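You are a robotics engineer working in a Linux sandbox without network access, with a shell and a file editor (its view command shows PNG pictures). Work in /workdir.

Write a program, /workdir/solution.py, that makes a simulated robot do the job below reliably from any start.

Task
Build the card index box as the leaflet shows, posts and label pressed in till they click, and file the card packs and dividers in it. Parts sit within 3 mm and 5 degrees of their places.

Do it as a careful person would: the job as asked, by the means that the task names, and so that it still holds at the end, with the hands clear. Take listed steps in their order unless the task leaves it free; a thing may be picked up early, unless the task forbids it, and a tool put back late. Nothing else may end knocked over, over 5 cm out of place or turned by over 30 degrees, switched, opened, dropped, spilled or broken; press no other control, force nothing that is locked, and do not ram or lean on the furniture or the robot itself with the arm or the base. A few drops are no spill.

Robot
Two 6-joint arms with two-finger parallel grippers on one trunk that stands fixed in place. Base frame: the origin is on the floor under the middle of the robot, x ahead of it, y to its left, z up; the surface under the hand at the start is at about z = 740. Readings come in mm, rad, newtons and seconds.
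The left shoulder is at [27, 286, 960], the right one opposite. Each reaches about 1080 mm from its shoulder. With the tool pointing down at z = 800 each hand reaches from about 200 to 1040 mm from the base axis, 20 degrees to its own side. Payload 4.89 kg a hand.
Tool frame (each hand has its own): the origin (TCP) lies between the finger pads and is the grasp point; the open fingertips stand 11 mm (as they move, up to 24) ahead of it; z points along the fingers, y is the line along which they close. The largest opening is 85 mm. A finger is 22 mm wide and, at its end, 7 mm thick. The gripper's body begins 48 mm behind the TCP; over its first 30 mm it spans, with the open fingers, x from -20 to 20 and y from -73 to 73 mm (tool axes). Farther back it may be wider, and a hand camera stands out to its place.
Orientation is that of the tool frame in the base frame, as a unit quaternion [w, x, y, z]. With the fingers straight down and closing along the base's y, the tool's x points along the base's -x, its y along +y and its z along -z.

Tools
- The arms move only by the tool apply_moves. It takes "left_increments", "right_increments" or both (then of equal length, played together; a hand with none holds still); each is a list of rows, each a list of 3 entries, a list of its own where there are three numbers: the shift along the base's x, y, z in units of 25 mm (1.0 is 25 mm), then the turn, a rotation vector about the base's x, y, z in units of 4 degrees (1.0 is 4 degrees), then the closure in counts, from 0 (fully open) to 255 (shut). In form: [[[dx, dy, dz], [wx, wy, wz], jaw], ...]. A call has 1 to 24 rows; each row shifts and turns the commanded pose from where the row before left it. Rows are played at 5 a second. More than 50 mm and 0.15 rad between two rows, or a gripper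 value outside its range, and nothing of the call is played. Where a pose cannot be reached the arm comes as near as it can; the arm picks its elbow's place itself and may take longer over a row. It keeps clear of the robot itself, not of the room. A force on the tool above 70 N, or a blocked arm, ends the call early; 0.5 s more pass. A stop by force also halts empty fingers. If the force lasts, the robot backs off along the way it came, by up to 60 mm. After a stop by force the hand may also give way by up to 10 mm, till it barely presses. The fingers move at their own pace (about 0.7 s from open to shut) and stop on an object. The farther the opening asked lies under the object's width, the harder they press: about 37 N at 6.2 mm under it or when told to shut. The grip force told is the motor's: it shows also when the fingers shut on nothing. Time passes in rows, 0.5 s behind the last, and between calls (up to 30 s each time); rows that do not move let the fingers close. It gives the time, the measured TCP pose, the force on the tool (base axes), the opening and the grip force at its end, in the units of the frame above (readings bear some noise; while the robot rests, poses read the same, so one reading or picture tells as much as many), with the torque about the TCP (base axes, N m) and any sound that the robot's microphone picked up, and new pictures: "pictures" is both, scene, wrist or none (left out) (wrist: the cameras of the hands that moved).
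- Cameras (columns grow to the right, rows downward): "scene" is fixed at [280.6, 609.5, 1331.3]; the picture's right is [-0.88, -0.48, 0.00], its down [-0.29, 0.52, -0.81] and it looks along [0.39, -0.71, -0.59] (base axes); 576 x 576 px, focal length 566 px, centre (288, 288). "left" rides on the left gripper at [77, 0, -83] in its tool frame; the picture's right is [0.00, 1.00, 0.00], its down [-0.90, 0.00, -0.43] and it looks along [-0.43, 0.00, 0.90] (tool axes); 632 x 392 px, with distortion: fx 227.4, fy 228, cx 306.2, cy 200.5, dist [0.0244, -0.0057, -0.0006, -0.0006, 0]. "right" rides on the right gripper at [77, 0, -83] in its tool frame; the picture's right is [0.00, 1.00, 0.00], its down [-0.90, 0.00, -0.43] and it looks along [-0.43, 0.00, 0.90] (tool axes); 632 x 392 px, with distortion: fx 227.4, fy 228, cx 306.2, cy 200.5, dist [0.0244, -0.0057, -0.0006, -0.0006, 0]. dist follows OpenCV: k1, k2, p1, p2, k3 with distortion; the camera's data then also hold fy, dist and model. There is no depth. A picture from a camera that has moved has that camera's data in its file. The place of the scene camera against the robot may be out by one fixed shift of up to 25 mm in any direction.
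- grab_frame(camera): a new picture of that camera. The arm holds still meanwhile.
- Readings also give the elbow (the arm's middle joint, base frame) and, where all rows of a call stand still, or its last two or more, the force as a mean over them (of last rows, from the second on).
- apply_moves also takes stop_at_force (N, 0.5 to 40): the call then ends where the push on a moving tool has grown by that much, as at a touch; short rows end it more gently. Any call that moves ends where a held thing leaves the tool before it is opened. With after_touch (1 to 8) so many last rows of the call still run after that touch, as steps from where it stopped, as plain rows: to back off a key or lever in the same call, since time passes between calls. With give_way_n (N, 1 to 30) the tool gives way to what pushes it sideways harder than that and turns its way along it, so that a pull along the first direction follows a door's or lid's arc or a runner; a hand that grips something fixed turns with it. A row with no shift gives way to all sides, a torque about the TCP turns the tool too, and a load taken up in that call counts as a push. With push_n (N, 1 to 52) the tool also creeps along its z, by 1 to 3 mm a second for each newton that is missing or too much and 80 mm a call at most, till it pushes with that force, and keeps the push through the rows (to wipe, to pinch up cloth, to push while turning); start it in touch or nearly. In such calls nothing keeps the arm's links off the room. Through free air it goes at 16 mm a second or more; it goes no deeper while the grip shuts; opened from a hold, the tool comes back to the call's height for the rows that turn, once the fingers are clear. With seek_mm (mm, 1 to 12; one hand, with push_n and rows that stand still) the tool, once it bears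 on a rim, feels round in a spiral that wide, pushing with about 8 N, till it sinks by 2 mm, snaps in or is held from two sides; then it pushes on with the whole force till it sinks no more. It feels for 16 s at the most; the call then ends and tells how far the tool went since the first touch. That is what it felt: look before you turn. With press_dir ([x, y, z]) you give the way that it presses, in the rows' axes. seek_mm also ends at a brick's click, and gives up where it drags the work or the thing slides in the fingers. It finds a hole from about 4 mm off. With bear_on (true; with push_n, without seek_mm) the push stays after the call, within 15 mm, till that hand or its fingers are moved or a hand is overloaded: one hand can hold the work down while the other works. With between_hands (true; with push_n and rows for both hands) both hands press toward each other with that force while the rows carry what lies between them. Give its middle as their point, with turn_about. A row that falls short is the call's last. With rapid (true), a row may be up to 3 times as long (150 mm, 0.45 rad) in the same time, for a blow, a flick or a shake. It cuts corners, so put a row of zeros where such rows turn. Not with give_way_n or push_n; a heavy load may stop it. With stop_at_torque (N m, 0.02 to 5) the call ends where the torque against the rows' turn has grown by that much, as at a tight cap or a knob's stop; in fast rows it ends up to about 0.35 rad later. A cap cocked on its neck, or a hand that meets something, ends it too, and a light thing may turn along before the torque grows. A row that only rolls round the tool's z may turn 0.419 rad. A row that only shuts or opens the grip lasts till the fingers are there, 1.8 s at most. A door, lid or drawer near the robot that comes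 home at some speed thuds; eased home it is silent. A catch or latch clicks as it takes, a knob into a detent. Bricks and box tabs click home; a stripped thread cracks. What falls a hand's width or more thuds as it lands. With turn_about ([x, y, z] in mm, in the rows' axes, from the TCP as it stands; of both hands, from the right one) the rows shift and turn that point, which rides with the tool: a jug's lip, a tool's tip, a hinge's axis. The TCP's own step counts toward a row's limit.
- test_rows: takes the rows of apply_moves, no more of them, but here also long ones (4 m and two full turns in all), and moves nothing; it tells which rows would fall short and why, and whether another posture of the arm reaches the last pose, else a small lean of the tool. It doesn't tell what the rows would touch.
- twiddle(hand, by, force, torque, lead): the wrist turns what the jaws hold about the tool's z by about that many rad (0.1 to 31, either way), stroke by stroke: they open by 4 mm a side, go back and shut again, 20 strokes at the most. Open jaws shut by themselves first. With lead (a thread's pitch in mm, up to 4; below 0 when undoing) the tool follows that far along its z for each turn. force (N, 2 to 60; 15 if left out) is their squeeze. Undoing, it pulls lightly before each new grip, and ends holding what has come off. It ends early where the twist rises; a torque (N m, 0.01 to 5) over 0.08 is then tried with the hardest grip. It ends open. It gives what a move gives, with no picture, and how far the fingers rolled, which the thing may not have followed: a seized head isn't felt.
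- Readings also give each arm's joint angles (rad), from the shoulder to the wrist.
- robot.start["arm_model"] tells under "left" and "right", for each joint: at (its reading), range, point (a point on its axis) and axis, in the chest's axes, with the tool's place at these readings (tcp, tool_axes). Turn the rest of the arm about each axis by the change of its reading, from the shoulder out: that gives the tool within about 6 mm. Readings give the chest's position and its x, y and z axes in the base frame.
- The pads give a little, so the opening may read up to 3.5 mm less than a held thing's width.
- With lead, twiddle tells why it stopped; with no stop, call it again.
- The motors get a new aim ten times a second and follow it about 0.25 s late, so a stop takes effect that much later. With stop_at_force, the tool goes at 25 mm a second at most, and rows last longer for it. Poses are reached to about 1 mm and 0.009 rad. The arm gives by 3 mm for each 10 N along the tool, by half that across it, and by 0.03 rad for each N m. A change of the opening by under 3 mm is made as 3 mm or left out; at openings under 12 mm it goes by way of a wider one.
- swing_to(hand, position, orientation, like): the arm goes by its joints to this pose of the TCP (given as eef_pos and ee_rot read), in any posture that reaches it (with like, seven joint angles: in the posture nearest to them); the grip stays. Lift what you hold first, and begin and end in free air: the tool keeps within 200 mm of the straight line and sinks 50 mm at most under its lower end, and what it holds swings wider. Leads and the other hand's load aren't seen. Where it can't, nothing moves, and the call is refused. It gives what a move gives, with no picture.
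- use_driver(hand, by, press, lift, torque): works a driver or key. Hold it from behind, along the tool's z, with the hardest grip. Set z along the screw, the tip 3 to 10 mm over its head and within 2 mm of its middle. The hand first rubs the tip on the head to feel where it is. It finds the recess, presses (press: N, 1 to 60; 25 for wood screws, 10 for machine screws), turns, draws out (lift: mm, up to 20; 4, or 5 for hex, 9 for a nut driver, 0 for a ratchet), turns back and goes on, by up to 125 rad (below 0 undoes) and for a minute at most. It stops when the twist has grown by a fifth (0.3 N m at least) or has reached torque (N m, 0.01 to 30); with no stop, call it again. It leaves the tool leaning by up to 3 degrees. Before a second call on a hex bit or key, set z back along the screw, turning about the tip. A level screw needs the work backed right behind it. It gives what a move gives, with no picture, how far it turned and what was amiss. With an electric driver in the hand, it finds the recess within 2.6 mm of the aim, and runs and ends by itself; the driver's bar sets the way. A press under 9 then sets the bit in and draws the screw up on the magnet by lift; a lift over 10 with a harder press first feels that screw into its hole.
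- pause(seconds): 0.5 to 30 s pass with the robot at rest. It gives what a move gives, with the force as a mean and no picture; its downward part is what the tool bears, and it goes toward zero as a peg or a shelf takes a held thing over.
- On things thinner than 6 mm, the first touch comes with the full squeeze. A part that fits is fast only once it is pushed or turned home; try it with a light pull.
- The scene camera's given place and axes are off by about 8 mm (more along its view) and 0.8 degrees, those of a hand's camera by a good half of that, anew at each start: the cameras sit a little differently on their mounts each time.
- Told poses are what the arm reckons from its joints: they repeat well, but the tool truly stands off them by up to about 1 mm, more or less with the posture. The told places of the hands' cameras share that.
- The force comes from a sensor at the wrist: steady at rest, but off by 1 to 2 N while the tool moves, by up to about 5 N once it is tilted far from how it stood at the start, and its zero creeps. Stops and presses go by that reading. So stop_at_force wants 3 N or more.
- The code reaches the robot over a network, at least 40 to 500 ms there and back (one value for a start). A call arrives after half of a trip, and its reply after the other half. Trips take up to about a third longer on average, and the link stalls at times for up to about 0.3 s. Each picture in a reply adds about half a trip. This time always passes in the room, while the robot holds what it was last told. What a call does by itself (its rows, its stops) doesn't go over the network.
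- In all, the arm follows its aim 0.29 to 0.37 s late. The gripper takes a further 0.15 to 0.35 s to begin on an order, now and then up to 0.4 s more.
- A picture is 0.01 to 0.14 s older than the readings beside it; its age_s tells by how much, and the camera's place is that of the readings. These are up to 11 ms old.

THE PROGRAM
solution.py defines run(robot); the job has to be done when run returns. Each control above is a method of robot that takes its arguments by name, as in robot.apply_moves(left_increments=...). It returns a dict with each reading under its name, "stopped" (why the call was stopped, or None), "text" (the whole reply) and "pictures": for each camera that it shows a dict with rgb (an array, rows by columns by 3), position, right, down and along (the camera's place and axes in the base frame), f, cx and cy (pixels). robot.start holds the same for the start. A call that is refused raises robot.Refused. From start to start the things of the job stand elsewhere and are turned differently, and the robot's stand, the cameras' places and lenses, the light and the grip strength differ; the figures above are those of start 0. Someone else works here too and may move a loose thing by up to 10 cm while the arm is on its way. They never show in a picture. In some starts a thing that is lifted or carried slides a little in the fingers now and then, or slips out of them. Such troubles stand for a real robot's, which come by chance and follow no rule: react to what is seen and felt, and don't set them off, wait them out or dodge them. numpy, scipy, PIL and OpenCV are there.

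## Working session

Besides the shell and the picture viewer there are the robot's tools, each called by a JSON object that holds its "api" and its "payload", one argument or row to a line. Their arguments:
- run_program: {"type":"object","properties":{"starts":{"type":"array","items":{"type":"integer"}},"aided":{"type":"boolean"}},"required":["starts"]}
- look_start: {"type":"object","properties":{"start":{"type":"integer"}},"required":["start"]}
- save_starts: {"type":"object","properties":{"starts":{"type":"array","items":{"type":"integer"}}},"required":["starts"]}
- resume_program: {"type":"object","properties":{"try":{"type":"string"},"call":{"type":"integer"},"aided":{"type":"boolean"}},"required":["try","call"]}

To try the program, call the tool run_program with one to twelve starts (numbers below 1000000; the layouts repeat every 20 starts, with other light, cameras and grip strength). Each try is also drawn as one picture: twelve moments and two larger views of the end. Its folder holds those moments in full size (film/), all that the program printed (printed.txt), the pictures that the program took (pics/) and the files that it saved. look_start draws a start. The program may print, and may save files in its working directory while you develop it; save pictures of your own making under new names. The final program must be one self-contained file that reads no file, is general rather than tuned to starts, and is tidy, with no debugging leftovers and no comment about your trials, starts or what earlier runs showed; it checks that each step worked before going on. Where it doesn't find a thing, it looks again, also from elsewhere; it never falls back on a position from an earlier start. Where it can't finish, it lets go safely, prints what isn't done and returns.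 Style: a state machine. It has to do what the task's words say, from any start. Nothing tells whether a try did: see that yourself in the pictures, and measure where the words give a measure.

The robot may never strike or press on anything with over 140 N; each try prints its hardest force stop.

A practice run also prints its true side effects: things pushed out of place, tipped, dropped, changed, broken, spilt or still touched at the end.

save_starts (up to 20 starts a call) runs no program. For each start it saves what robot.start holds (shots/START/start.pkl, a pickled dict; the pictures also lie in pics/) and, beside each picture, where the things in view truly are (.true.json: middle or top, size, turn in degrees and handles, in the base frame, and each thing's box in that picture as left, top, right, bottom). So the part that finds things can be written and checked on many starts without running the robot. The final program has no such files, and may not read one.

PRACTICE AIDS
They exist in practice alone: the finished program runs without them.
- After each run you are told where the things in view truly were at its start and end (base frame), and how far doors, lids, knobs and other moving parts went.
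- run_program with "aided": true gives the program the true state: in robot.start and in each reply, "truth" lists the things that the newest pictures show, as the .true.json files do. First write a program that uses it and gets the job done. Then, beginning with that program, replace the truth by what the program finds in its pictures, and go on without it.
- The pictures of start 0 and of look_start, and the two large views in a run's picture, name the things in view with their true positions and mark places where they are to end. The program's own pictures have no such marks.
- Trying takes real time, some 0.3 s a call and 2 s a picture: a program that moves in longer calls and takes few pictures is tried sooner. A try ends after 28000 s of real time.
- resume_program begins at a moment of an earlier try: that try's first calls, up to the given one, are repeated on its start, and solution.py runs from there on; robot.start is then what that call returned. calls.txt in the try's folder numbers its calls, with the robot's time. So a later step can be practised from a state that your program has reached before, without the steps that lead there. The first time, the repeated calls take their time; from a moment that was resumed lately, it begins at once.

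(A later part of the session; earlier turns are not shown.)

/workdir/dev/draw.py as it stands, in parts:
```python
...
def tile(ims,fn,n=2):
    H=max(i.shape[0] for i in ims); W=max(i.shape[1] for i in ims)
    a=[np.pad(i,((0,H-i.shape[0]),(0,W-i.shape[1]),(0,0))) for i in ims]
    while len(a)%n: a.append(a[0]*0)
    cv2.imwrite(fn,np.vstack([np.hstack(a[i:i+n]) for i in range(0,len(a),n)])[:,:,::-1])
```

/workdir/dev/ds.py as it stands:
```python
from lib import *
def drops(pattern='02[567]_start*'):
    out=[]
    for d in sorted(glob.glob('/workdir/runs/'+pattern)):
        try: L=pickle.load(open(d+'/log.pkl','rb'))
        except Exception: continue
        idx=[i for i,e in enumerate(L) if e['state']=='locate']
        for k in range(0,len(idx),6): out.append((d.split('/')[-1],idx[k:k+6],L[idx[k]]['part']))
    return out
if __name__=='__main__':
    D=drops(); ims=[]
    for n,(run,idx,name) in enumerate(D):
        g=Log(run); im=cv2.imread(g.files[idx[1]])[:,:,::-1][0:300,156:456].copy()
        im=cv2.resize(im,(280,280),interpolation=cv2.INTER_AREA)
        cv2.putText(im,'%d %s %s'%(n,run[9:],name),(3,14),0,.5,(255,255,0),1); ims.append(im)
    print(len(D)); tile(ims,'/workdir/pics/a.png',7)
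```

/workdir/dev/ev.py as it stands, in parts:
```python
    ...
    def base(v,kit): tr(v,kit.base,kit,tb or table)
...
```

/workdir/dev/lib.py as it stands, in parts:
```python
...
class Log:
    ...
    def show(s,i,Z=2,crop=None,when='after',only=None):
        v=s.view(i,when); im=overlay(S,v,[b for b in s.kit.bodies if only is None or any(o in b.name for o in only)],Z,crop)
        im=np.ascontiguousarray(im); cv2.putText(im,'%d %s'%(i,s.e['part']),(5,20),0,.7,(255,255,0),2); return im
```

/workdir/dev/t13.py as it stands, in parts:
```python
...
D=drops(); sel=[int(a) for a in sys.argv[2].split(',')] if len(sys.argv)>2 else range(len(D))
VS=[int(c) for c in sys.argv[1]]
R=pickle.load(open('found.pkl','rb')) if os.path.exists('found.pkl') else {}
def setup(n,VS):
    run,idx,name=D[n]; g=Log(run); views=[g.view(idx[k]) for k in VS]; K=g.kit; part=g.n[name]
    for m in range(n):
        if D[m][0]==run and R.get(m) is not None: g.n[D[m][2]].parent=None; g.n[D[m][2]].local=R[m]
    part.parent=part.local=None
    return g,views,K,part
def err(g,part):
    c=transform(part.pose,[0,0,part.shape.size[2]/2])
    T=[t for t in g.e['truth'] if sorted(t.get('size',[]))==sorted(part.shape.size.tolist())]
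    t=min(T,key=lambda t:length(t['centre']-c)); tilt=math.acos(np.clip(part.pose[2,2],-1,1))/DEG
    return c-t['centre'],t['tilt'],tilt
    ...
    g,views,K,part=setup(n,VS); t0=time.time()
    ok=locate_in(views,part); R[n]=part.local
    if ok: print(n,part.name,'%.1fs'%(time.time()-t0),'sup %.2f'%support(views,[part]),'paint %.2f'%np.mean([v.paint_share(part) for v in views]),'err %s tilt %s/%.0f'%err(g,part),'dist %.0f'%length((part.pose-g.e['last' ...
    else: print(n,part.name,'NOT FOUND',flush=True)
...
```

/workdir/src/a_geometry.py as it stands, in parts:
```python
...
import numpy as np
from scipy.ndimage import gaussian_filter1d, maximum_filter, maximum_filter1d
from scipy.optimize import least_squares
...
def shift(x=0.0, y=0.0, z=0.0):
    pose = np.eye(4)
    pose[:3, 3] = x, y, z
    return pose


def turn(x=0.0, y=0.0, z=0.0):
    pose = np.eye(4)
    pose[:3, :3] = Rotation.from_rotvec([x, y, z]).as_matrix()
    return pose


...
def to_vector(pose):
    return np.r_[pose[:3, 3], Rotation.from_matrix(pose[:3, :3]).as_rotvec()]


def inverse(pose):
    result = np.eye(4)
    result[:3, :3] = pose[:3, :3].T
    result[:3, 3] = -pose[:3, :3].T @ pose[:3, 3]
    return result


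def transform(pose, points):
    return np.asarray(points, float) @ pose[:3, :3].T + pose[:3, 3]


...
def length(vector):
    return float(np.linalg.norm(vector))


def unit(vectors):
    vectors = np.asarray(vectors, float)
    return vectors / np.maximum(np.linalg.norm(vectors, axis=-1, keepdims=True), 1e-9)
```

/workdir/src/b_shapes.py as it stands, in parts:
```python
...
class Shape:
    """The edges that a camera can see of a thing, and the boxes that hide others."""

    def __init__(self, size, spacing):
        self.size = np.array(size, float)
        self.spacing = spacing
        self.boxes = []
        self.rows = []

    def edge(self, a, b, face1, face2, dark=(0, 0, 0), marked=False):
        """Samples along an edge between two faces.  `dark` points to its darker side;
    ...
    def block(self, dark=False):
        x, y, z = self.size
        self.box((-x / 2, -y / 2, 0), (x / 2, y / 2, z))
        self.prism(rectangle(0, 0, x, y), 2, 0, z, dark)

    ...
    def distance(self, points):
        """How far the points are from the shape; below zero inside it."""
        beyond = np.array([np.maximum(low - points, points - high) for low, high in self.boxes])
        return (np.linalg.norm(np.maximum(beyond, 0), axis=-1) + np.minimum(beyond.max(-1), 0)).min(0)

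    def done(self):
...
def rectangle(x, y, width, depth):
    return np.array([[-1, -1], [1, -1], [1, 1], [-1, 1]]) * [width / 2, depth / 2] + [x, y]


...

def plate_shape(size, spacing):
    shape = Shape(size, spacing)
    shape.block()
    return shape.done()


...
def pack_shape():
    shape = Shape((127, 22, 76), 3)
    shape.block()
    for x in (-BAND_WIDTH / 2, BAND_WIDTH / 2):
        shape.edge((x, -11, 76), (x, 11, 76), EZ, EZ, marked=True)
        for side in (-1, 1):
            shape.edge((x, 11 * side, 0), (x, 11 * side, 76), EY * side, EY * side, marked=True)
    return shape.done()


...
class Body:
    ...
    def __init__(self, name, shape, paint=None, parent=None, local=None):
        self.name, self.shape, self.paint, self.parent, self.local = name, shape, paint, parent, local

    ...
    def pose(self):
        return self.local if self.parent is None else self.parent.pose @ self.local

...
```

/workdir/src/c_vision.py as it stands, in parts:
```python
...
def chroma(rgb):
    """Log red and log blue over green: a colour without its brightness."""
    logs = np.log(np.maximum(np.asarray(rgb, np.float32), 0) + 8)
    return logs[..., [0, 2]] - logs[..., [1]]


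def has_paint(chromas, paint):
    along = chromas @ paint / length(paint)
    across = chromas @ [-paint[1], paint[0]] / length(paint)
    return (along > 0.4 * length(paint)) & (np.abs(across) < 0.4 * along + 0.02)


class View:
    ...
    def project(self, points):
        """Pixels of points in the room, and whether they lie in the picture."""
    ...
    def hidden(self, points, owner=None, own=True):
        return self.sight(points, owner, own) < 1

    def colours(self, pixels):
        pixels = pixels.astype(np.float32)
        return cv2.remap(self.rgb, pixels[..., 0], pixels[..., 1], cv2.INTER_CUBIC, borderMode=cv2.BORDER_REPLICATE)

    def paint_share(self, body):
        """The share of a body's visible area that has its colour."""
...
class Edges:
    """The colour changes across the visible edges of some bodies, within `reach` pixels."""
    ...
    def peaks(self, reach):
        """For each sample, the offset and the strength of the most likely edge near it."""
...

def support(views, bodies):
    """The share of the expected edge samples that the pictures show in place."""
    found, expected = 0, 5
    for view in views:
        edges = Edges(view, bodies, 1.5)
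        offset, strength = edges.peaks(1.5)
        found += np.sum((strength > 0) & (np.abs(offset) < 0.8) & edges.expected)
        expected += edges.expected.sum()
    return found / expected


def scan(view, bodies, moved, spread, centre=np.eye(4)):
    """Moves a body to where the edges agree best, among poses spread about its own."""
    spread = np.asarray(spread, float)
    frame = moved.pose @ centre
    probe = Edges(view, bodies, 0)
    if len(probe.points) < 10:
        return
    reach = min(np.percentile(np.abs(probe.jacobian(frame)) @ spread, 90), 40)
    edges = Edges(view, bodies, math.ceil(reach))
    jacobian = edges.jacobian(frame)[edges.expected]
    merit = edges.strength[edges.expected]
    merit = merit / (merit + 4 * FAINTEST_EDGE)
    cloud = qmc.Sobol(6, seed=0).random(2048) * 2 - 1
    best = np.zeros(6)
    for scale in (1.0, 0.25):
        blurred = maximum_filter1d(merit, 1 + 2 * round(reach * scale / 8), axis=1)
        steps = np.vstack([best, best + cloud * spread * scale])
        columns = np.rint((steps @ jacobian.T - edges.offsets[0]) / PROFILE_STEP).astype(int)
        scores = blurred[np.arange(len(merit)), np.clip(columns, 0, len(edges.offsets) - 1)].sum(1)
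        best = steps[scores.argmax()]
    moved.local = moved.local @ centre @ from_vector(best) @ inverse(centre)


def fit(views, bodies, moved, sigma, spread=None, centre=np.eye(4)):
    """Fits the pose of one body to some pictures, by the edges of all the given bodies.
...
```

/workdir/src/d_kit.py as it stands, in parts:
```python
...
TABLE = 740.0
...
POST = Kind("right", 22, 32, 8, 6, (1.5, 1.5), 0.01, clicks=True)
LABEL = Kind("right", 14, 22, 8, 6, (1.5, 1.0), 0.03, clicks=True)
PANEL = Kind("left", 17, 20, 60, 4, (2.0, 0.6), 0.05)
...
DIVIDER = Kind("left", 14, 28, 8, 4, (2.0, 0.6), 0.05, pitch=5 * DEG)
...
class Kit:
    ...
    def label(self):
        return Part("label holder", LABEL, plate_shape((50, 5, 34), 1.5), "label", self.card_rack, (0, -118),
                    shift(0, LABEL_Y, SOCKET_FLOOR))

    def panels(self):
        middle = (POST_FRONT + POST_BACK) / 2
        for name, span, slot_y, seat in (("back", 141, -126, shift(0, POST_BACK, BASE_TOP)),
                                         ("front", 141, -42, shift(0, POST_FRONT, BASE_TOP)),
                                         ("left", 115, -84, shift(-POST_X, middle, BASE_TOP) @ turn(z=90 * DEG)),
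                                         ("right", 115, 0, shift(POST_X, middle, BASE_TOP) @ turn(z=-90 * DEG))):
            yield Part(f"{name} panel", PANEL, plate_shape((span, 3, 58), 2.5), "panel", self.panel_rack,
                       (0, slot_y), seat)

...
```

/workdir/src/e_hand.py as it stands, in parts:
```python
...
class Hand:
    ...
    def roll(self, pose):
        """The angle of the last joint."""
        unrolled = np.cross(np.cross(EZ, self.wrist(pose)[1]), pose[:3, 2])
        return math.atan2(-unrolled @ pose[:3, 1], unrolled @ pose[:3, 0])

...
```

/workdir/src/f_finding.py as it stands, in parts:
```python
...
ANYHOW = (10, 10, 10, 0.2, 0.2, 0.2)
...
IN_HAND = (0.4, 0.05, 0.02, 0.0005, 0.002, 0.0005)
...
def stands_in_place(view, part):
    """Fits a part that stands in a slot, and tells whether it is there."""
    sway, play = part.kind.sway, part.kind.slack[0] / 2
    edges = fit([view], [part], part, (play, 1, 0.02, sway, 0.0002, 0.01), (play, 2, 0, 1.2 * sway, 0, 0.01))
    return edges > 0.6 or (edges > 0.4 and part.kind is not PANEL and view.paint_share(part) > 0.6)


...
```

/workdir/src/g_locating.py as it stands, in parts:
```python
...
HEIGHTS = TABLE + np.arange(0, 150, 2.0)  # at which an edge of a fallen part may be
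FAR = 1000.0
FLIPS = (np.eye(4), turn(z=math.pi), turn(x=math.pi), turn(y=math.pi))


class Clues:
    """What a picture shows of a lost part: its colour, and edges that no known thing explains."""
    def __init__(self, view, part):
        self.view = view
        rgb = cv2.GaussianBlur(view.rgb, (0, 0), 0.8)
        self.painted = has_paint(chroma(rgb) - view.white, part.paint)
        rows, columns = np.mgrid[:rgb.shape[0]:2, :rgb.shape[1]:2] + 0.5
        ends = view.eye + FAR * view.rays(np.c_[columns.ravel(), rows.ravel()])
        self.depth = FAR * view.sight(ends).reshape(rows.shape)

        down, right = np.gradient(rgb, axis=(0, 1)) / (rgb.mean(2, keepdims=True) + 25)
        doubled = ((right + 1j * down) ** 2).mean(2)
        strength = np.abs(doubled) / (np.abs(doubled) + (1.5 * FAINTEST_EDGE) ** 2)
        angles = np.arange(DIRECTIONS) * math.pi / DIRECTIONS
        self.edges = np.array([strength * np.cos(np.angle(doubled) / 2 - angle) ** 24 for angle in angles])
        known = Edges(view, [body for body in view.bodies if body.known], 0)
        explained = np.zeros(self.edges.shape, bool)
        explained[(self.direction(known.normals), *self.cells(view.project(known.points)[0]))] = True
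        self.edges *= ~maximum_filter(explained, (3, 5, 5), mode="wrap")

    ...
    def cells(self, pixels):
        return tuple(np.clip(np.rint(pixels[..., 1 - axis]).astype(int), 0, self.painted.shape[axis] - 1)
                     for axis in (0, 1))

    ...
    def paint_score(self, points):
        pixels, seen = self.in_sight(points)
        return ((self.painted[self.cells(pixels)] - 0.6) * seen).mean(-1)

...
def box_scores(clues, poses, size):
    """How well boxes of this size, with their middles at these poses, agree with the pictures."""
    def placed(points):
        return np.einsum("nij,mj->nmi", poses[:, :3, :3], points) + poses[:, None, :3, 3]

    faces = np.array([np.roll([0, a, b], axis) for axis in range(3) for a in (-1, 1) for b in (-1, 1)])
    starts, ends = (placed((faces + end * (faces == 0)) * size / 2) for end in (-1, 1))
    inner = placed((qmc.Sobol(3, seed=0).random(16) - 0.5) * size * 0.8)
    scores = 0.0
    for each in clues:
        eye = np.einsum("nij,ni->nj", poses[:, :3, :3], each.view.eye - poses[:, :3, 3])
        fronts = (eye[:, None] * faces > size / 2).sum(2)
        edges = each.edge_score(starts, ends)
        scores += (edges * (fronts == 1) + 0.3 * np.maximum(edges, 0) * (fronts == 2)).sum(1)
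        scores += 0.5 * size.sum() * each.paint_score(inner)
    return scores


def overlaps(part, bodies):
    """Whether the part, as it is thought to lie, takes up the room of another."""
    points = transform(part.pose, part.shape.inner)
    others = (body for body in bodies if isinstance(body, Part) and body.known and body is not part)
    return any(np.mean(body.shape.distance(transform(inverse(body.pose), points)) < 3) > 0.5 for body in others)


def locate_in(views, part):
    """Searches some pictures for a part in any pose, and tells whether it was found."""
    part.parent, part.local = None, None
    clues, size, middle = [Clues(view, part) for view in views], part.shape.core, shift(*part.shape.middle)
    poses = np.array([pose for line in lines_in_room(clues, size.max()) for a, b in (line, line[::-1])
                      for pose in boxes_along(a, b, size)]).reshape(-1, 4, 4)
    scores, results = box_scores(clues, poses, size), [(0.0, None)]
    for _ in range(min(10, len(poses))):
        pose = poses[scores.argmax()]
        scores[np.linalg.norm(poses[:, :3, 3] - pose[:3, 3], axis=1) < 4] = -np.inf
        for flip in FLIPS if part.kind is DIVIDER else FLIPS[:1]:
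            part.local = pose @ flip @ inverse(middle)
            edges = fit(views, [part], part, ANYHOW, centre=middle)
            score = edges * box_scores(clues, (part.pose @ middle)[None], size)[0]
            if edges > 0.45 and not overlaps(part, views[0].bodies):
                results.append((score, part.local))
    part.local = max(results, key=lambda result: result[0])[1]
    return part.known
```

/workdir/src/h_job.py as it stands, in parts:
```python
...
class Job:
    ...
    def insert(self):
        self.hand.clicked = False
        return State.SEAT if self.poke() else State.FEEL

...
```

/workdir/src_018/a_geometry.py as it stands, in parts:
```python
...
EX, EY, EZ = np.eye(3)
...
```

View /workdir/pics/a.png

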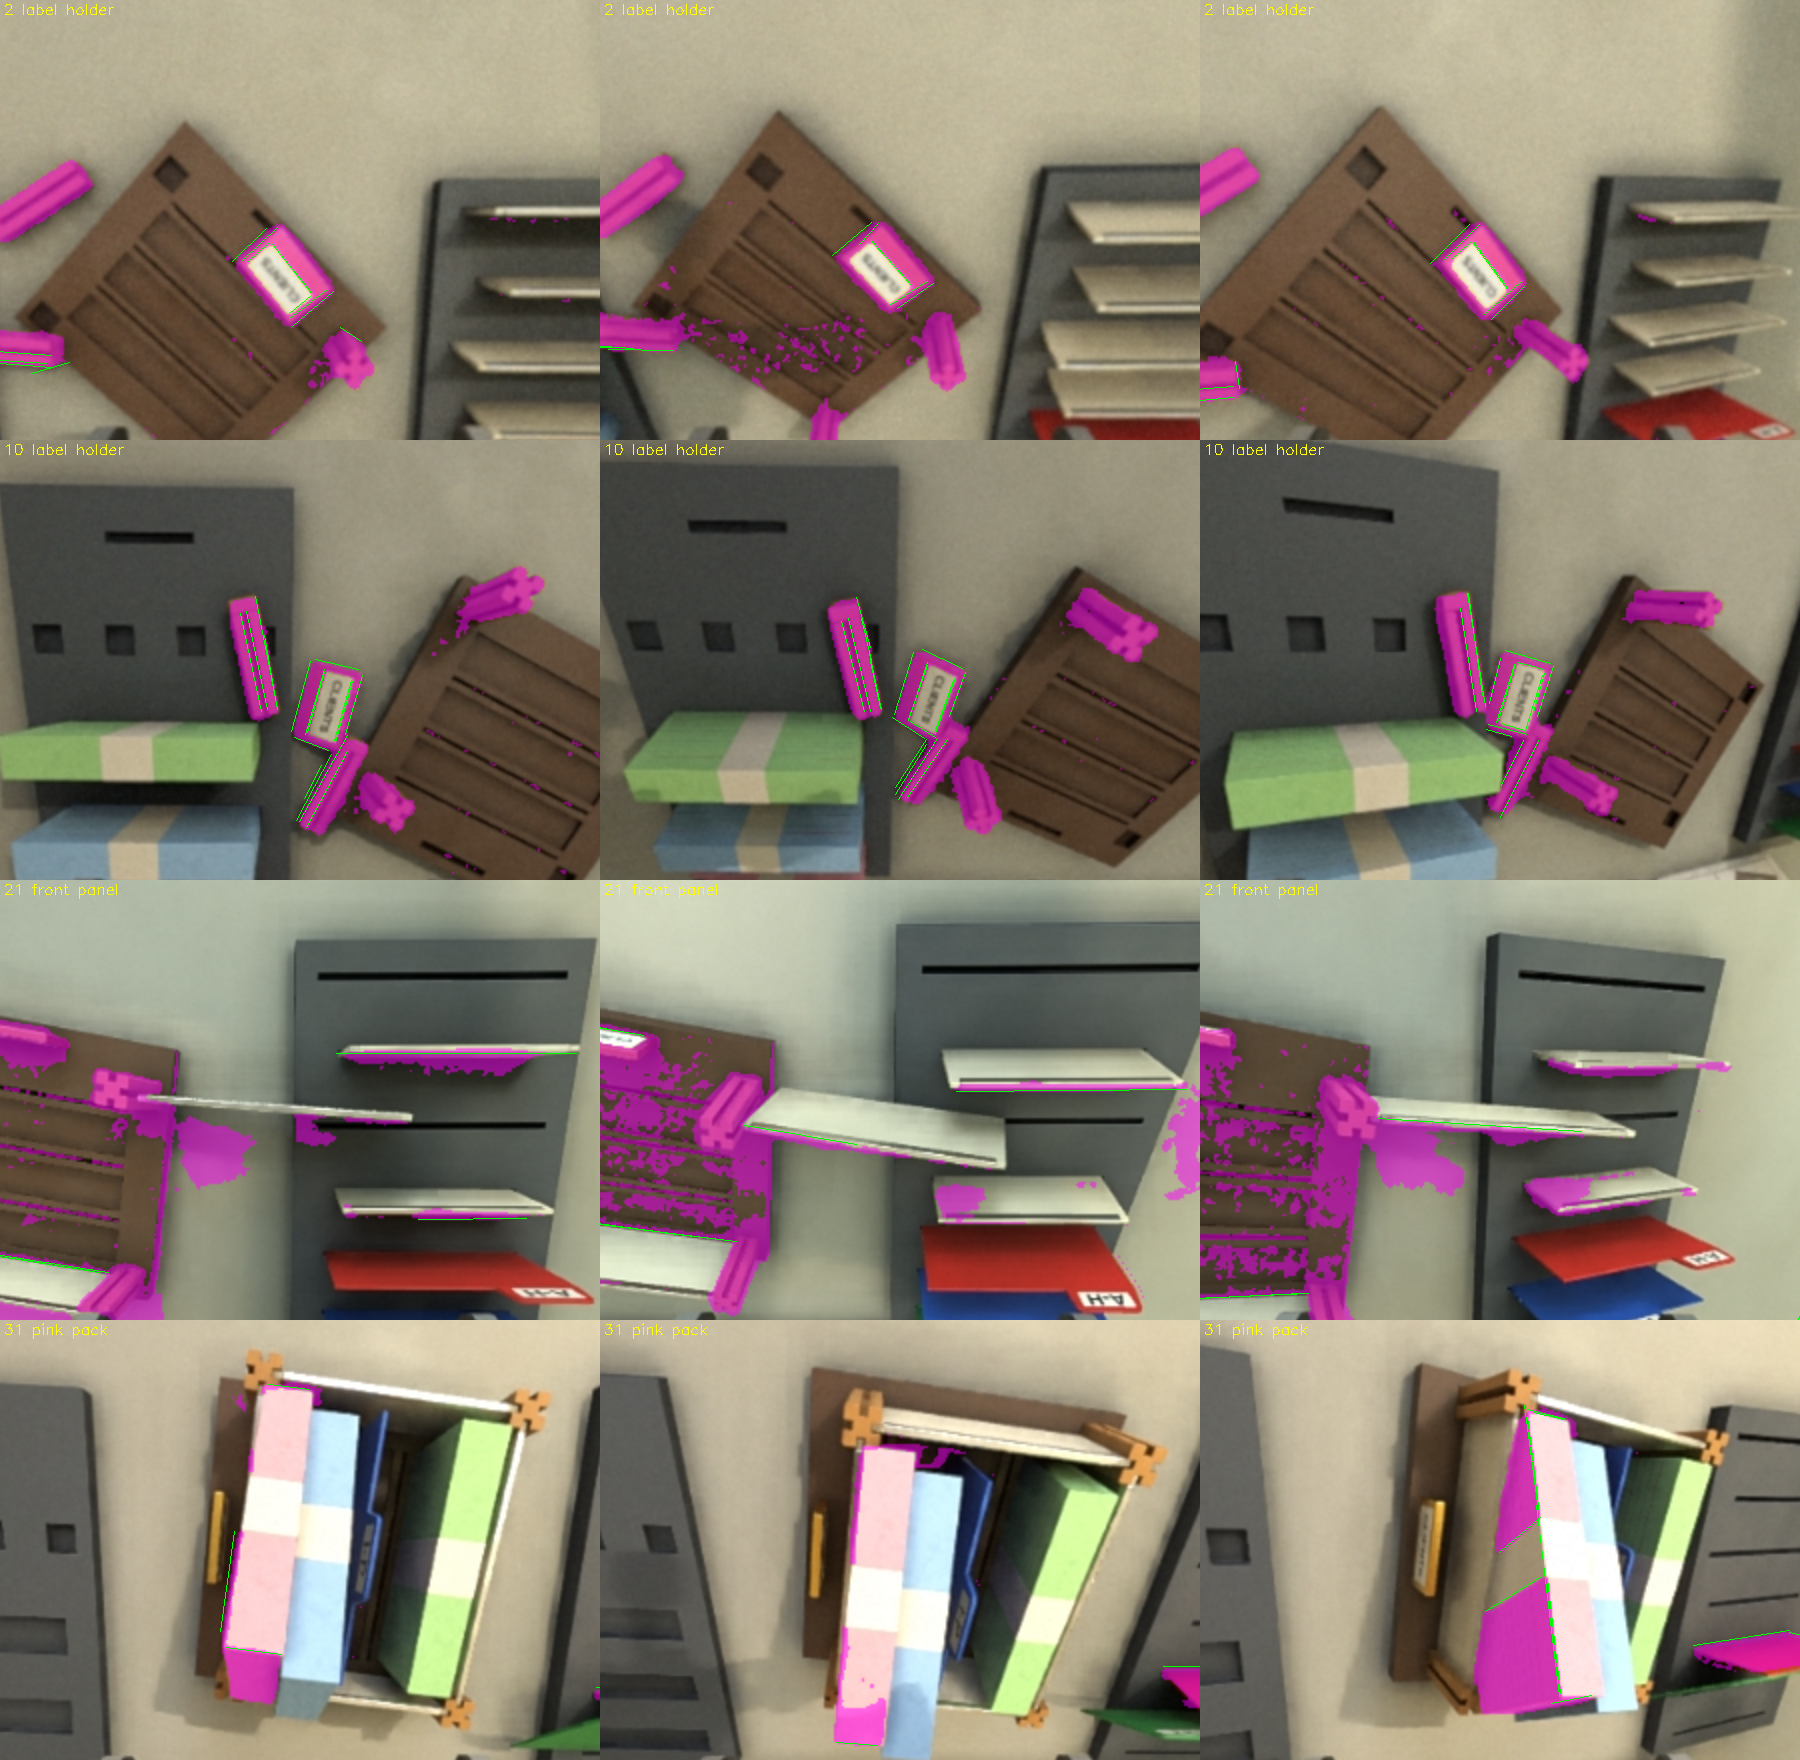

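```bash
cd /workdir; python3 - <<'E'
p='src/c_vision.py'; s=open(p).read()
old=s[s.index("def support("):s.index("def scan(")]
new='''def count_edges(views, bodies):
    """How many edge samples the pictures show in place, and how many they should show."""
    found = expected = 0
    for view in views:
        edges = Edges(view, bodies, 1.5)
        offset, strength = edges.peaks(1.5)
        found += np.sum((strength > 0) & (np.abs(offset) < 0.8) & edges.expected)
        expected += edges.expected.sum()
    return found, expected


def support(views, bodies):
    """The share of the expected edge samples that the pictures show in place."""
    found, expected = count_edges(views, bodies)
    return found / (expected + 5)


'''
s=s.replace(old,new)
open(p,'w').write(s)
p='src/g_locating.py'; s=open(p).read()
s=s.replace('''        self.painted = has_paint(chroma(rgb) - view.white, part.paint)
''','''        chromas, brightness = chroma(rgb) - view.white, rgb.mean(2)
        if part.kind is PANEL:
            painted = (np.linalg.norm(chromas - part.paint / 2, axis=2) < 0.25) & (brightness > 0.55 * np.median(brightness))
        else:
            painted = binary_fill_holes(has_paint(chromas, part.paint))
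        self.painted = np.maximum(painted, EVEN * (rgb.max(2) > 240))
''')
s=s.replace("(rgb.mean(2, keepdims=True) + 25)","(brightness[..., None] + 25)")
s=s.replace("self.painted[self.cells(pixels)] - 0.6","self.painted[self.cells(pixels)] - EVEN")
s=s.replace("FAR = 1000.0\n","FAR = 1000.0\nEVEN = 0.6  # a colour that speaks neither for nor against a part, as where the picture is burnt out\n")
old=s[s.index("            edges = fit(views, [part], part, ANYHOW"):s.index("    part.local = max(results")]
new='''            if fit(views, [part], part, ANYHOW, centre=middle) > 0.5 and is_possible(part, views[0].bodies):
                found, expected = count_edges(views, [part])
                score = box_scores(clues, (part.pose @ middle)[None], size)[0]
                results.append((score + (2 * found - expected) * part.shape.spacing, part.local))
'''
s=s.replace(old,new)
old=s[s.index("def overlaps("):s.index("def locate_in")]
new='''def is_possible(part, bodies):
    """Whether the part, as it is thought to lie, leaves the table and the other parts their room."""
    points = transform(part.pose, part.shape.inner)
    others = (body for body in bodies if isinstance(body, Part) and body.known and body is not part)
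    shares = [np.mean(body.shape.distance(transform(inverse(body.pose), points)) < 3) for body in others]
    return max(shares, default=0) < 0.5 and points[:, 2].min() > TABLE - 2


'''
s=s.replace(old,new)
open(p,'w').write(s)
p='dev/t13.py'; s=open(p).read()
s=s.replace("'paint %.2f'%np.mean([v.paint_share(part) for v in views])","'score %.2f'%(sc(views,part))")
s=s.replace("def err(","def sc(views,part):\n    L=part.local; part.local=None; C=[Clues(v,part) for v in views]; part.local=L\n    print('   paint %.2f'%np.mean([c.paint_score(transform(L,part.shape.inner)) for c in C]),end=' ')\n    return box_scores(C,(L@shift(*part.shape.middle))[None],part.shape.core)[0]/part.shape.core.sum()/len(views)\ndef err(")
open(p,'w').write(s)
E
sed -i 's/from scipy.ndimage import gaussian_filter1d,/from scipy.ndimage import binary_fill_holes, gaussian_filter1d,/' src/a_geometry.py
cd dev; timeout 560 python3 t13.py 0125 | cut -c1-120
```

```text
   paint 0.40 0 post 2 4.6s sup 0.78 score 0.90 err [ 0.91 -0.12 -0.6 ] tilt 88/94 dist 67
   paint 0.40 1 post 4 4.1s sup 0.79 score 0.93 err [ 0.41 -0.85  0.56] tilt 90/90 dist 16
   paint 0.40 2 label holder 4.2s sup 0.93 score 0.45 err [-0.07 -0.68  0.89] tilt 90/80 dist 36
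   paint 0.40 3 post 2 4.1s sup 0.81 score 0.69 err [-0.29 -0.04 -1.34] tilt 51/129 dist 46
   paint 0.40 4 post 4 4.0s sup 0.76 score 0.87 err [ 0.56 -1.68 -0.67] tilt 90/90 dist 60
   paint -0.32 5 label holder 3.8s sup 0.78 score 0.84 err [-22.2  233.25  18.39] tilt 0/5 dist 236
   paint 0.40 6 post 2 4.3s sup 0.73 score 0.64 err [-0.6   0.52 -0.42] tilt 75/74 dist 85
   paint 0.32 7 post 4 4.0s sup 0.51 score 0.20 err [ 2.04 -6.82 -5.23] tilt 0/1 dist 7
   paint 0.39 8 label holder 4.0s sup 0.75 score 0.44 err [ 3.18 -1.54 -0.64] tilt 0/13 dist 14
   paint 0.40 9 post 4 4.4s sup 0.81 score 0.86 err [-0.36  0.64 -1.14] tilt 37/37 dist 127
   paint 0.39 10 label holder 4.0s sup 0.75 score 0.75 err [-0.   -0.04  1.68] tilt 61/54 dist 21
   paint 0.40 11 post 2 4.7s sup 0.74 score 1.05 err [-0.47 -0.01 -1.22] tilt 90/90 dist 33
   paint 0.40 12 post 4 4.5s sup 0.69 score 1.09 err [-0.61 -0.81 -0.62] tilt 90/90 dist 65
   paint -0.44 13 label holder 4.3s sup 0.68 score 0.54 err [-68.39 217.27  -5.82] tilt 0/8 dist 227
   paint 0.40 14 front panel 5.2s sup 0.94 score 0.68 err [ 0.59 -0.43 -0.73] tilt 0/179 dist 2
   paint 0.40 15 left panel 5.1s sup 0.92 score 0.73 err [-0.97 -0.52  1.2 ] tilt 0/179 dist 1
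   paint 0.35 16 right panel 5.0s sup 0.87 score 0.65 err [9.1  0.08 0.41] tilt 0/1 dist 10
   paint 0.40 17 post 1 4.6s sup 0.93 score 0.49 err [ 0.78 -1.21  0.02] tilt 0/180 dist 16
   paint 0.40 18 front panel 5.2s sup 0.98 score 1.29 err [-0.15 -0.45  0.57] tilt 90/90 dist 9
   paint 0.40 19 left panel 5.1s sup 0.99 score 1.10 err [ 0.46  0.2  -0.17] tilt 93/87 dist 60
   paint 0.40 20 right panel 4.9s sup 0.95 score 0.71 err [0.19 0.38 0.64] tilt 92/87 dist 52
   paint 0.40 21 front panel 5.1s sup 0.99 score 0.90 err [-0.15  0.65 -0.26] tilt 11/169 dist 10
   paint 0.40 22 left panel 5.0s sup 0.97 score 0.76 err [-0.23 -0.08  0.36] tilt 90/90 dist 61
   paint 0.40 23 right panel 5.0s sup 0.98 score 1.11 err [-0.06  0.46  0.78] tilt 90/89 dist 61
   paint 0.39 24 green divider 8.8s sup 0.91 score 1.02 err [-1.19 -0.64  0.32] tilt 75/75 dist 46
   paint 0.13 25 blue pack 6.2s sup 0.98 score 0.98 err [-0.45  0.05 -0.37] tilt 90/90 dist 11
   paint 0.14 26 pink pack 6.1s sup 0.95 score 0.74 err [-0.2   0.25 -0.71] tilt 40/40 dist 25
   paint 0.37 27 red divider 9.0s sup 0.96 score 1.09 err [-0.86 -0.07  0.46] tilt 90/90 dist 13
   paint 0.22 28 green divider 8.3s sup 0.94 score 0.81 err [ 0.81 -0.5  -1.26] tilt 33/33 dist 15
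   paint 0.24 29 blue pack 6.1s sup 0.94 score 0.82 err [-0.17  0.15 -0.44] tilt 34/34 dist 12
   paint -0.11 30 blue divider 8.3s sup 0.78 score 0.25 err [  9.6  -31.02  16.45] tilt 6/137 dist 41
31 pink pack NOT FOUND
   paint 0.33 32 red divider 7.5s sup 0.96 score 0.78 err [ 0.75 -0.4  -1.04] tilt 78/77 dist 194
   paint 0.39 33 green divider 7.9s sup 0.87 score 0.91 err [-0.72 -0.75 -0.52] tilt 86/87 dist 103
   paint 0.13 34 blue pack 5.3s sup 0.96 score 0.71 err [-0.25  1.16 -0.5 ] tilt 0/0 dist 8
   paint 0.15 35 pink pack 5.4s sup 0.99 score 0.87 err [ 0.11  1.23 -0.86] tilt 92/92 dist 52
   paint 0.34 36 red divider 7.8s sup 0.84 score 0.51 err [-1.03  0.44  0.43] tilt 7/7 dist 0
   paint 0.39 37 green divider 7.9s sup 0.92 score 0.97 err [-0.3  -1.07  0.02] tilt 90/91 dist 5
   paint 0.14 38 blue pack 5.2s sup 0.86 score 1.02 err [ 0.87  0.4  -0.08] tilt 90/90 dist 53
   paint 0.15 39 pink pack 5.3s sup 0.95 score 0.93 err [ 1.32  0.7  -0.26] tilt 94/94 dist 6
   paint 0.40 40 red divider 8.4s sup 0.96 score 0.85 err [-0.1  -0.67 -0.49] tilt 66/65 dist 43
```

```bash
cd /workdir/dev; cat > t15.py <<'E'
from t13 import *
def rect(v,b,Z=8):
    sx,sy,sz=b.shape.size; side=np.sign(transform(inverse(b.pose),v.eye)[1])
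    z,x=np.mgrid[sz+4:-4:-1/Z,-sx/2-4:sx/2+4:1/Z]
    P=transform(b.pose,np.stack([x,np.full(x.shape,side*sy/2),z],-1))
    im=np.clip(v.colours(v.project(P)[0]),0,255).astype(np.uint8)
    for zz in range(0,int(sz)+1,5): cv2.line(im,(0,int((sz+4-zz)*Z)),(14 if zz%10==0 else 7,int((sz+4-zz)*Z)),(255,255,0),1)
    for xx in range(-int(sx/10)*5,int(sx/2)+1,5): cv2.line(im,(int((sx/2+4+xx)*Z),0),(int((sx/2+4+xx)*Z),14 if xx%10==0 else 7),(255,255,0),1)
    return im
ims=[]
for run in ('024_start100','024_start103','024_start107'):
    g=Log(run)
    for i,e in enumerate(g.L):
        if e['part']=='label holder' and e['state']=='check': ims.append(rect(g.view(i),g.n['label holder'],9))
for n in (22,23,18,25,35,39):
    g,views,K,part=setup(n,VS); part.local=R[n]; ims.append(rect(views[0],part,4))
tile(ims,'/workdir/pics/a.png',3)
E
python3 t15.py 0125
```

```text
(no output)
```

View /workdir/pics/a.png

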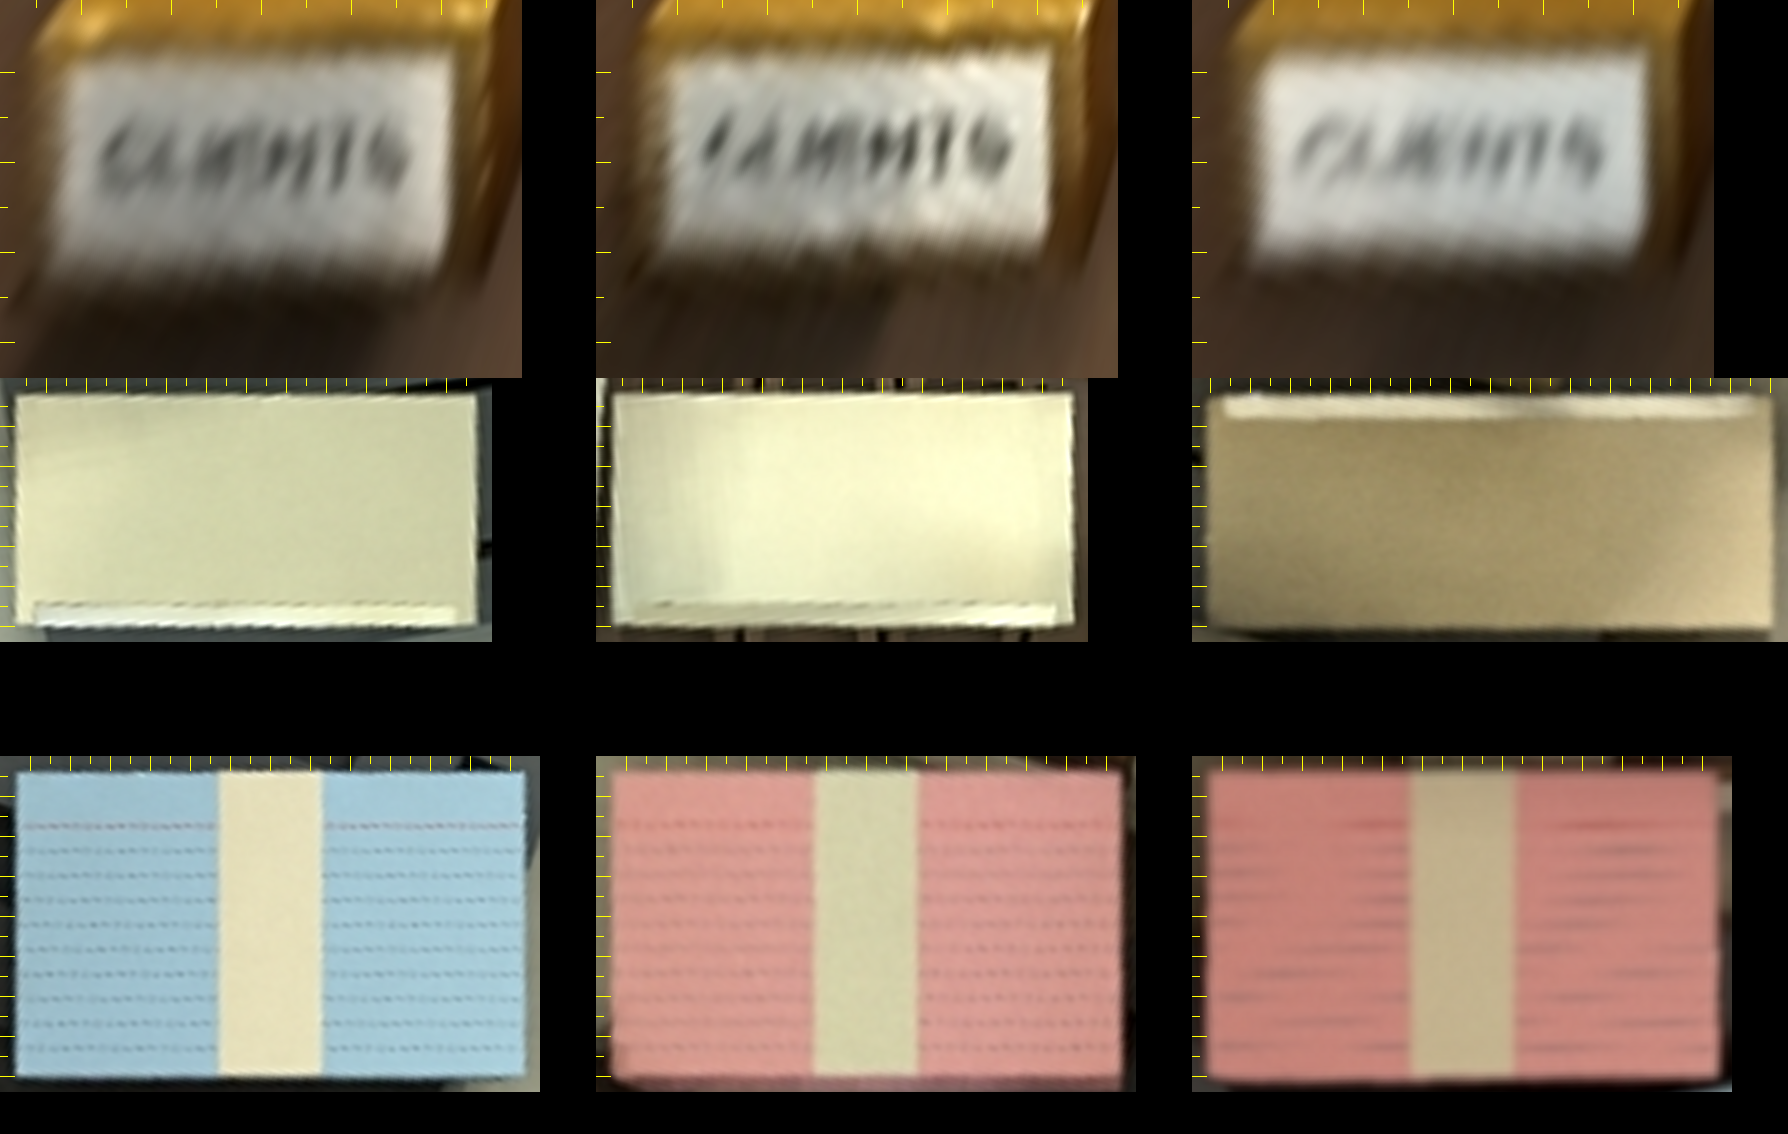

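```bash
cd /workdir; python3 - <<'E'
p='src/b_shapes.py'; s=open(p).read()
s=s.replace('''    def __init__(self, size, spacing):
        self.size = np.array(size, float)
''','''    def __init__(self, size, spacing, line=None):
        self.size = np.array(size, float)
        self.line = line  # the height of a faint line on its faces, which tells its top from its foot
''')
s=s.replace('''def plate_shape(size, spacing):
    shape = Shape(size, spacing)
    shape.block()
    return shape.done()
''','''def label_shape():
    shape = Shape((50, 5, 34), 1.5)
    shape.block()
    for side in (-1, 1):
        card = np.insert(rectangle(0, 20.5, 43, 22), 1, 2.5 * side, axis=1)
        for a, b in zip(card, np.roll(card, -1, 0)):
            shape.edge(a, b, EY * side, EY * side, unit(np.cross(EY, b - a)), marked=True)
    return shape.done()


def panel_shape(span):
    shape = Shape((span, 3, 58), 2.5, line=52)
    shape.block()
    return shape.done()
''')
s=s.replace("shape = Shape((127, 22, 76), 3)","shape = Shape((127, 22, 76), 3, line=7)")
open(p,'w').write(s)
p='src/d_kit.py'; s=open(p).read()
s=s.replace("plate_shape((50, 5, 34), 1.5)","label_shape()").replace("plate_shape((span, 3, 58), 2.5)","panel_shape(span)")
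open(p,'w').write(s)
p='src/g_locating.py'; s=open(p).read()
s=s.replace("for flip in FLIPS if part.kind is DIVIDER else FLIPS[:1]:","for flip in FLIPS if part.kind in (DIVIDER, LABEL) else FLIPS[:1]:")
s=s.replace("scores += 0.5 * size.sum() * each.paint_score(inner)","scores += size.sum() * each.paint_score(inner)")
old=s[s.index("            if fit(views, [part], part, ANYHOW"):]
new='''            edges = fit(views, [part], part, ANYHOW, centre=middle)
            paint = np.mean([each.paint_score(transform(part.pose, part.shape.inner)) for each in clues])
            if edges > 0.5 and paint > 0 and is_possible(part, views[0].bodies):
                found, expected = count_edges(views, [part])
                score = box_scores(clues, (part.pose @ middle)[None], size)[0]
                results.append((score + (2 * found - expected) * part.shape.spacing, part.local))
    part.local = max(results, key=lambda result: result[0])[1]
    return part.known


def line_contrast(views, part, height):
    """How strongly the part's faces are lined at this height."""
    contrasts = [0.0]
    for view in views:
        side = np.sign(transform(inverse(part.pose), view.eye)[1])
        x, z = np.meshgrid(np.linspace(-0.42, 0.42, 48) * part.shape.size[0], height + np.arange(-2.5, 2.6), indexing="ij")
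        points = transform(part.pose, np.c_[x.ravel(), np.full(x.size, side * part.shape.size[1] / 2), z.ravel()])
        pixels, inside = view.project(points)
        seen = (inside & ~view.hidden(points, part, own=False)).reshape(8, -1).all(1)
        strips = np.log(np.maximum(view.colours(pixels[None]).mean(2), 0) + 8).reshape(8, 6, -1).mean(1)
        contrasts += np.abs(np.diff(strips[seen], 2)).mean(1).tolist()
    return np.median(contrasts)


def set_right_way_up(views, part):
    """Of the poses in which the part looks alike, takes the one that is its own."""
    middle = shift(*part.shape.middle)
    flipped = part.pose @ middle @ turn(x=math.pi) @ inverse(middle)
    if abs(part.pose[2, 2]) > 0.7:
        flip = part.pose[2, 2] < 0 and part.kind is not DIVIDER
    elif part.shape.line:
        flip = line_contrast(views, part, part.shape.size[2] - part.shape.line) > line_contrast(views, part, part.shape.line)
    else:
        fall = part.last_seen[:2, 3]
        flip = part.kind is POST and length(flipped[:2, 3] - fall) < length(part.pose[:2, 3] - fall)
    part.local = flipped if flip else part.pose


'''
s=s.replace(old,new)
open(p,'w').write(s)
p='dev/t13.py'; s=open(p).read()
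s=s.replace("ok=locate_in(views,part); R[n]=part.local","""ok=locate_in(views,part); part.last_seen=g.e['last']
    if ok:
        set_right_way_up(views,part)
        if part.shape.line: print('line %.3f %.3f'%(line_contrast(views,part,part.shape.line),line_contrast(views,part,part.shape.size[2]-part.shape.line)),end='')
    R[n]=part.local""")
open(p,'w').write(s)
E
cd dev; timeout 560 python3 t13.py 0125 | cut -c1-130
cat > t16.py <<'E'
from lib import *
for run in ('024_start100','024_start103','024_start107','025_start0','025_start2','025_start13','026_start1','027_start4'):
    g=Log(run); o=[]
    for i,e in enumerate(g.L):
        if e['part']=='label holder' and e['state'] in('check','find','carry','align'):
            v=g.view(i); p=g.n['label holder']; b=p.local
            if e['state'] in ('check','find'):
                p.local=p.slot if e['state']=='find' else p.seat; r=stands_in_place(v,p)
            else: fit([v],[p],p,IN_HAND,centre=shift(0,0,44))
            o.append('%s %.2f %s'%(e['state'],support([v],[p]),to_vector(inverse(b)@p.local)[:3].round(1)))
    print(run,o)
E
python3 t16.py
```

```text
   paint 0.40 0 post 2 4.6s sup 0.78 score 1.10 err [ 0.91 -0.12 -0.6 ] tilt 88/86 dist 10
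   paint 0.40 1 post 4 4.2s sup 0.79 score 1.13 err [ 0.41 -0.85  0.56] tilt 90/90 dist 16
   paint 0.40 2 label holder 6.3s sup 0.78 score 0.64 err [ 0.09 -0.81  0.86] tilt 90/100 dist 19
   paint 0.40 3 post 2 4.2s sup 0.81 score 0.89 err [-0.29 -0.04 -1.34] tilt 51/51 dist 7
   paint 0.40 4 post 4 4.3s sup 0.76 score 1.07 err [ 0.56 -1.68 -0.67] tilt 90/90 dist 60
   paint 0.37 5 label holder 6.0s sup 0.57 score 0.68 err [ 23.76 -97.31  -8.63] tilt 0/18 dist 105
   paint 0.40 6 post 2 4.4s sup 0.73 score 0.84 err [-0.6   0.52 -0.42] tilt 75/106 dist 41
   paint 0.40 7 post 4 4.2s sup 0.90 score 0.38 err [-0.59 -0.46  0.32] tilt 0/0 dist 1
   paint 0.39 8 label holder 6.3s sup 0.60 score 0.65 err [ 3.32 -1.51 -0.84] tilt 0/13 dist 14
   paint 0.40 9 post 4 4.5s sup 0.81 score 1.06 err [-0.36  0.64 -1.14] tilt 37/37 dist 127
   paint 0.39 10 label holder 6.2s sup 0.82 score 0.92 err [ 0.34  0.37 -0.41] tilt 61/58 dist 21
   paint 0.40 11 post 2 4.4s sup 0.74 score 1.25 err [-0.47 -0.01 -1.22] tilt 90/90 dist 33
   paint 0.40 12 post 4 4.1s sup 0.69 score 1.29 err [-0.61 -0.81 -0.62] tilt 90/90 dist 65
   paint 0.38 13 label holder 6.0s sup 0.52 score 0.65 err [ 5.63 -3.11 -0.15] tilt 0/24 dist 14
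line 0.013 0.007   paint 0.40 14 front panel 5.0s sup 0.82 score 0.79 err [  1.03 -10.29   0.38] tilt 0/1 dist 10
line 0.004 0.004   paint 0.40 15 left panel 4.7s sup 0.92 score 0.93 err [-0.97 -0.52  1.2 ] tilt 0/1 dist 1
line 0.003 0.005   paint 0.35 16 right panel 4.7s sup 0.87 score 0.83 err [9.1  0.08 0.41] tilt 0/1 dist 10
   paint 0.40 17 post 1 4.2s sup 0.93 score 0.69 err [ 0.78 -1.21  0.02] tilt 0/0 dist 16
line 0.047 0.003   paint 0.40 18 front panel 4.9s sup 0.98 score 1.49 err [-0.15 -0.45  0.57] tilt 90/90 dist 9
line 0.050 0.003   paint 0.40 19 left panel 4.6s sup 0.99 score 1.22 err [ 0.46  0.2  -0.18] tilt 93/93 dist 2
line 0.045 0.004   paint 0.40 20 right panel 4.6s sup 0.96 score 0.91 err [0.2  0.33 0.68] tilt 92/93 dist 6
line 0.024 0.005   paint 0.40 21 front panel 4.9s sup 0.99 score 1.10 err [-0.15  0.65 -0.26] tilt 11/11 dist 1
line 0.083 0.002   paint 0.40 22 left panel 4.7s sup 0.97 score 0.96 err [-0.23 -0.08  0.36] tilt 90/90 dist 3
line 0.053 0.003   paint 0.40 23 right panel 4.9s sup 0.98 score 1.31 err [-0.06  0.46  0.78] tilt 90/91 dist 3
   paint 0.39 24 green divider 8.7s sup 0.91 score 1.21 err [-1.19 -0.64  0.32] tilt 75/75 dist 46
line 0.052 0.002   paint 0.13 25 blue pack 5.9s sup 0.98 score 1.04 err [-0.45  0.05 -0.37] tilt 90/90 dist 11
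line 0.005 0.004   paint 0.14 26 pink pack 5.7s sup 0.95 score 0.78 err [-0.21  0.25 -0.7 ] tilt 40/40 dist 25
   paint 0.37 27 red divider 8.0s sup 0.96 score 1.28 err [-0.86 -0.07  0.46] tilt 90/90 dist 13
   paint 0.22 28 green divider 8.1s sup 0.94 score 0.94 err [ 0.81 -0.5  -1.26] tilt 33/33 dist 15
line 0.005 0.004   paint 0.25 29 blue pack 5.8s sup 0.94 score 0.96 err [-0.31  0.24 -0.26] tilt 34/34 dist 12
   paint 0.08 30 blue divider 8.1s sup 0.88 score 0.25 err [-0.08 -0.65 -0.95] tilt 6/6 dist 1
31 pink pack NOT FOUND
   paint 0.33 32 red divider 8.4s sup 0.96 score 0.95 err [ 0.75 -0.4  -1.04] tilt 78/77 dist 194
   paint 0.39 33 green divider 8.4s sup 0.87 score 1.11 err [-0.72 -0.75 -0.52] tilt 86/87 dist 103
line 0.003 0.002   paint 0.13 34 blue pack 5.7s sup 0.96 score 0.76 err [-0.25  1.16 -0.5 ] tilt 0/0 dist 8
line 0.016 0.002   paint 0.15 35 pink pack 5.8s sup 0.99 score 0.95 err [ 0.11  1.23 -0.86] tilt 92/92 dist 52
   paint 0.34 36 red divider 8.6s sup 0.84 score 0.69 err [-1.03  0.44  0.43] tilt 7/7 dist 0
   paint 0.39 37 green divider 8.4s sup 0.92 score 1.17 err [-0.3  -1.07  0.02] tilt 90/91 dist 5
line 0.009 0.002   paint 0.14 38 blue pack 6.0s sup 0.86 score 1.10 err [ 0.87  0.4  -0.08] tilt 90/90 dist 53
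line 0.009 0.001   paint 0.15 39 pink pack 5.6s sup 0.95 score 1.00 err [ 1.32  0.7  -0.26] tilt 94/94 dist 6
   paint 0.40 40 red divider 8.2s sup 0.96 score 1.01 err [-0.11 -0.63 -0.41] tilt 66/65 dist 43
024_start100 ['find 0.91 [-0.3  1.2  0. ]', 'carry 0.84 [-0.1 -0.  -0. ]', 'align 0.78 [ 0.1 -0.  -0. ]', 'check 0.86 [-0.4 -0.3  0. ]']
024_start103 ['find 0.88 [-0.2  1.1  0. ]', 'carry 0.69 [-0.2  0.   0. ]', 'align 0.83 [ 0.1 -0.   0. ]', 'check 0.82 [-0.4  0.6  0. ]']
024_start107 ['find 0.86 [-0.2  1.1  0. ]', 'carry 0.68 [-0.1 -0.  -0. ]', 'align 0.76 [ 0.2 -0.  -0. ]', 'check 0.85 [-0.3  0.5  0. ]']
025_start0 ['find 0.81 [-0.   0.8  0. ]']
025_start2 ['find 0.83 [0.2 0.  0. ]']
025_start13 ['find 0.87 [-0.5  0.8  0. ]']
026_start1 ['find 0.83 [ 0.4 -0.1  0. ]', 'carry 0.65 [-0.1  0.  -0. ]', 'align 0.78 [-0.1 -0.  -0. ]', 'check 0.91 [ 0.3 -1.1  0. ]']
027_start4 ['find 0.88 [0.3 0.1 0. ]', 'carry 0.78 [-0.1 -0.  -0. ]', 'align 0.91 [-0.  0. -0.]', 'check 0.87 [ 0.2 -0.1  0. ]']
```

```bash
cd /workdir/dev; cat > t17.py <<'E'
from t13 import *
# overlay a guessed leaflet plane
ims=[]
for n in (5,22,33,37,13,25):
    g,views,K,part=setup(n,[2]); v=views[0]
    racks=[r for r in (K.card_rack,K.panel_rack) if r.known]; x0=np.mean([r.pose[0,3] for r in racks]); print(n,D[n][0],x0,[r.pose[1,3] for r in racks],K.base.pose[:2,3])
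    im=np.clip(v.rgb,0,255).astype(np.uint8).copy()
    for dx,z,c in ((130,740,(255,0,0)),(150,740,(0,255,0)),(170,740,(0,0,255))):
        px=v.project(np.array([[x0+dx,y,z] for y in range(-300,400,10)],float))[0]
        for p in px: cv2.circle(im,tuple(np.rint(p).astype(int)),1,c,-1)
    ims.append(im)
tile(ims,'/workdir/pics/a.png',3)
E
python3 t17.py 0125
```

```text
5 025_start13 604.4735802732353 [np.float64(-265.07878099175804)] [576.12 -60.11]
22 026_start9 655.2771541882369 [np.float64(-214.9598478952428), np.float64(254.84091480067744)] [635.58  -3.85]
33 027_start4 605.0479312192842 [np.float64(-263.6031788110194), np.float64(207.5140702805447)] [560.31 -40.84]
37 027_start5 657.1707097006956 [np.float64(-215.35094665366893), np.float64(260.0600398651903)] [664.08  11.78]
13 025_start7 704.7599597435269 [np.float64(-314.7749453066319)] [716.54 -81.07]
25 027_start12 654.9912028053753 [np.float64(-229.97692561562616), np.float64(255.3556939578403)] [643.51   2.71]
```

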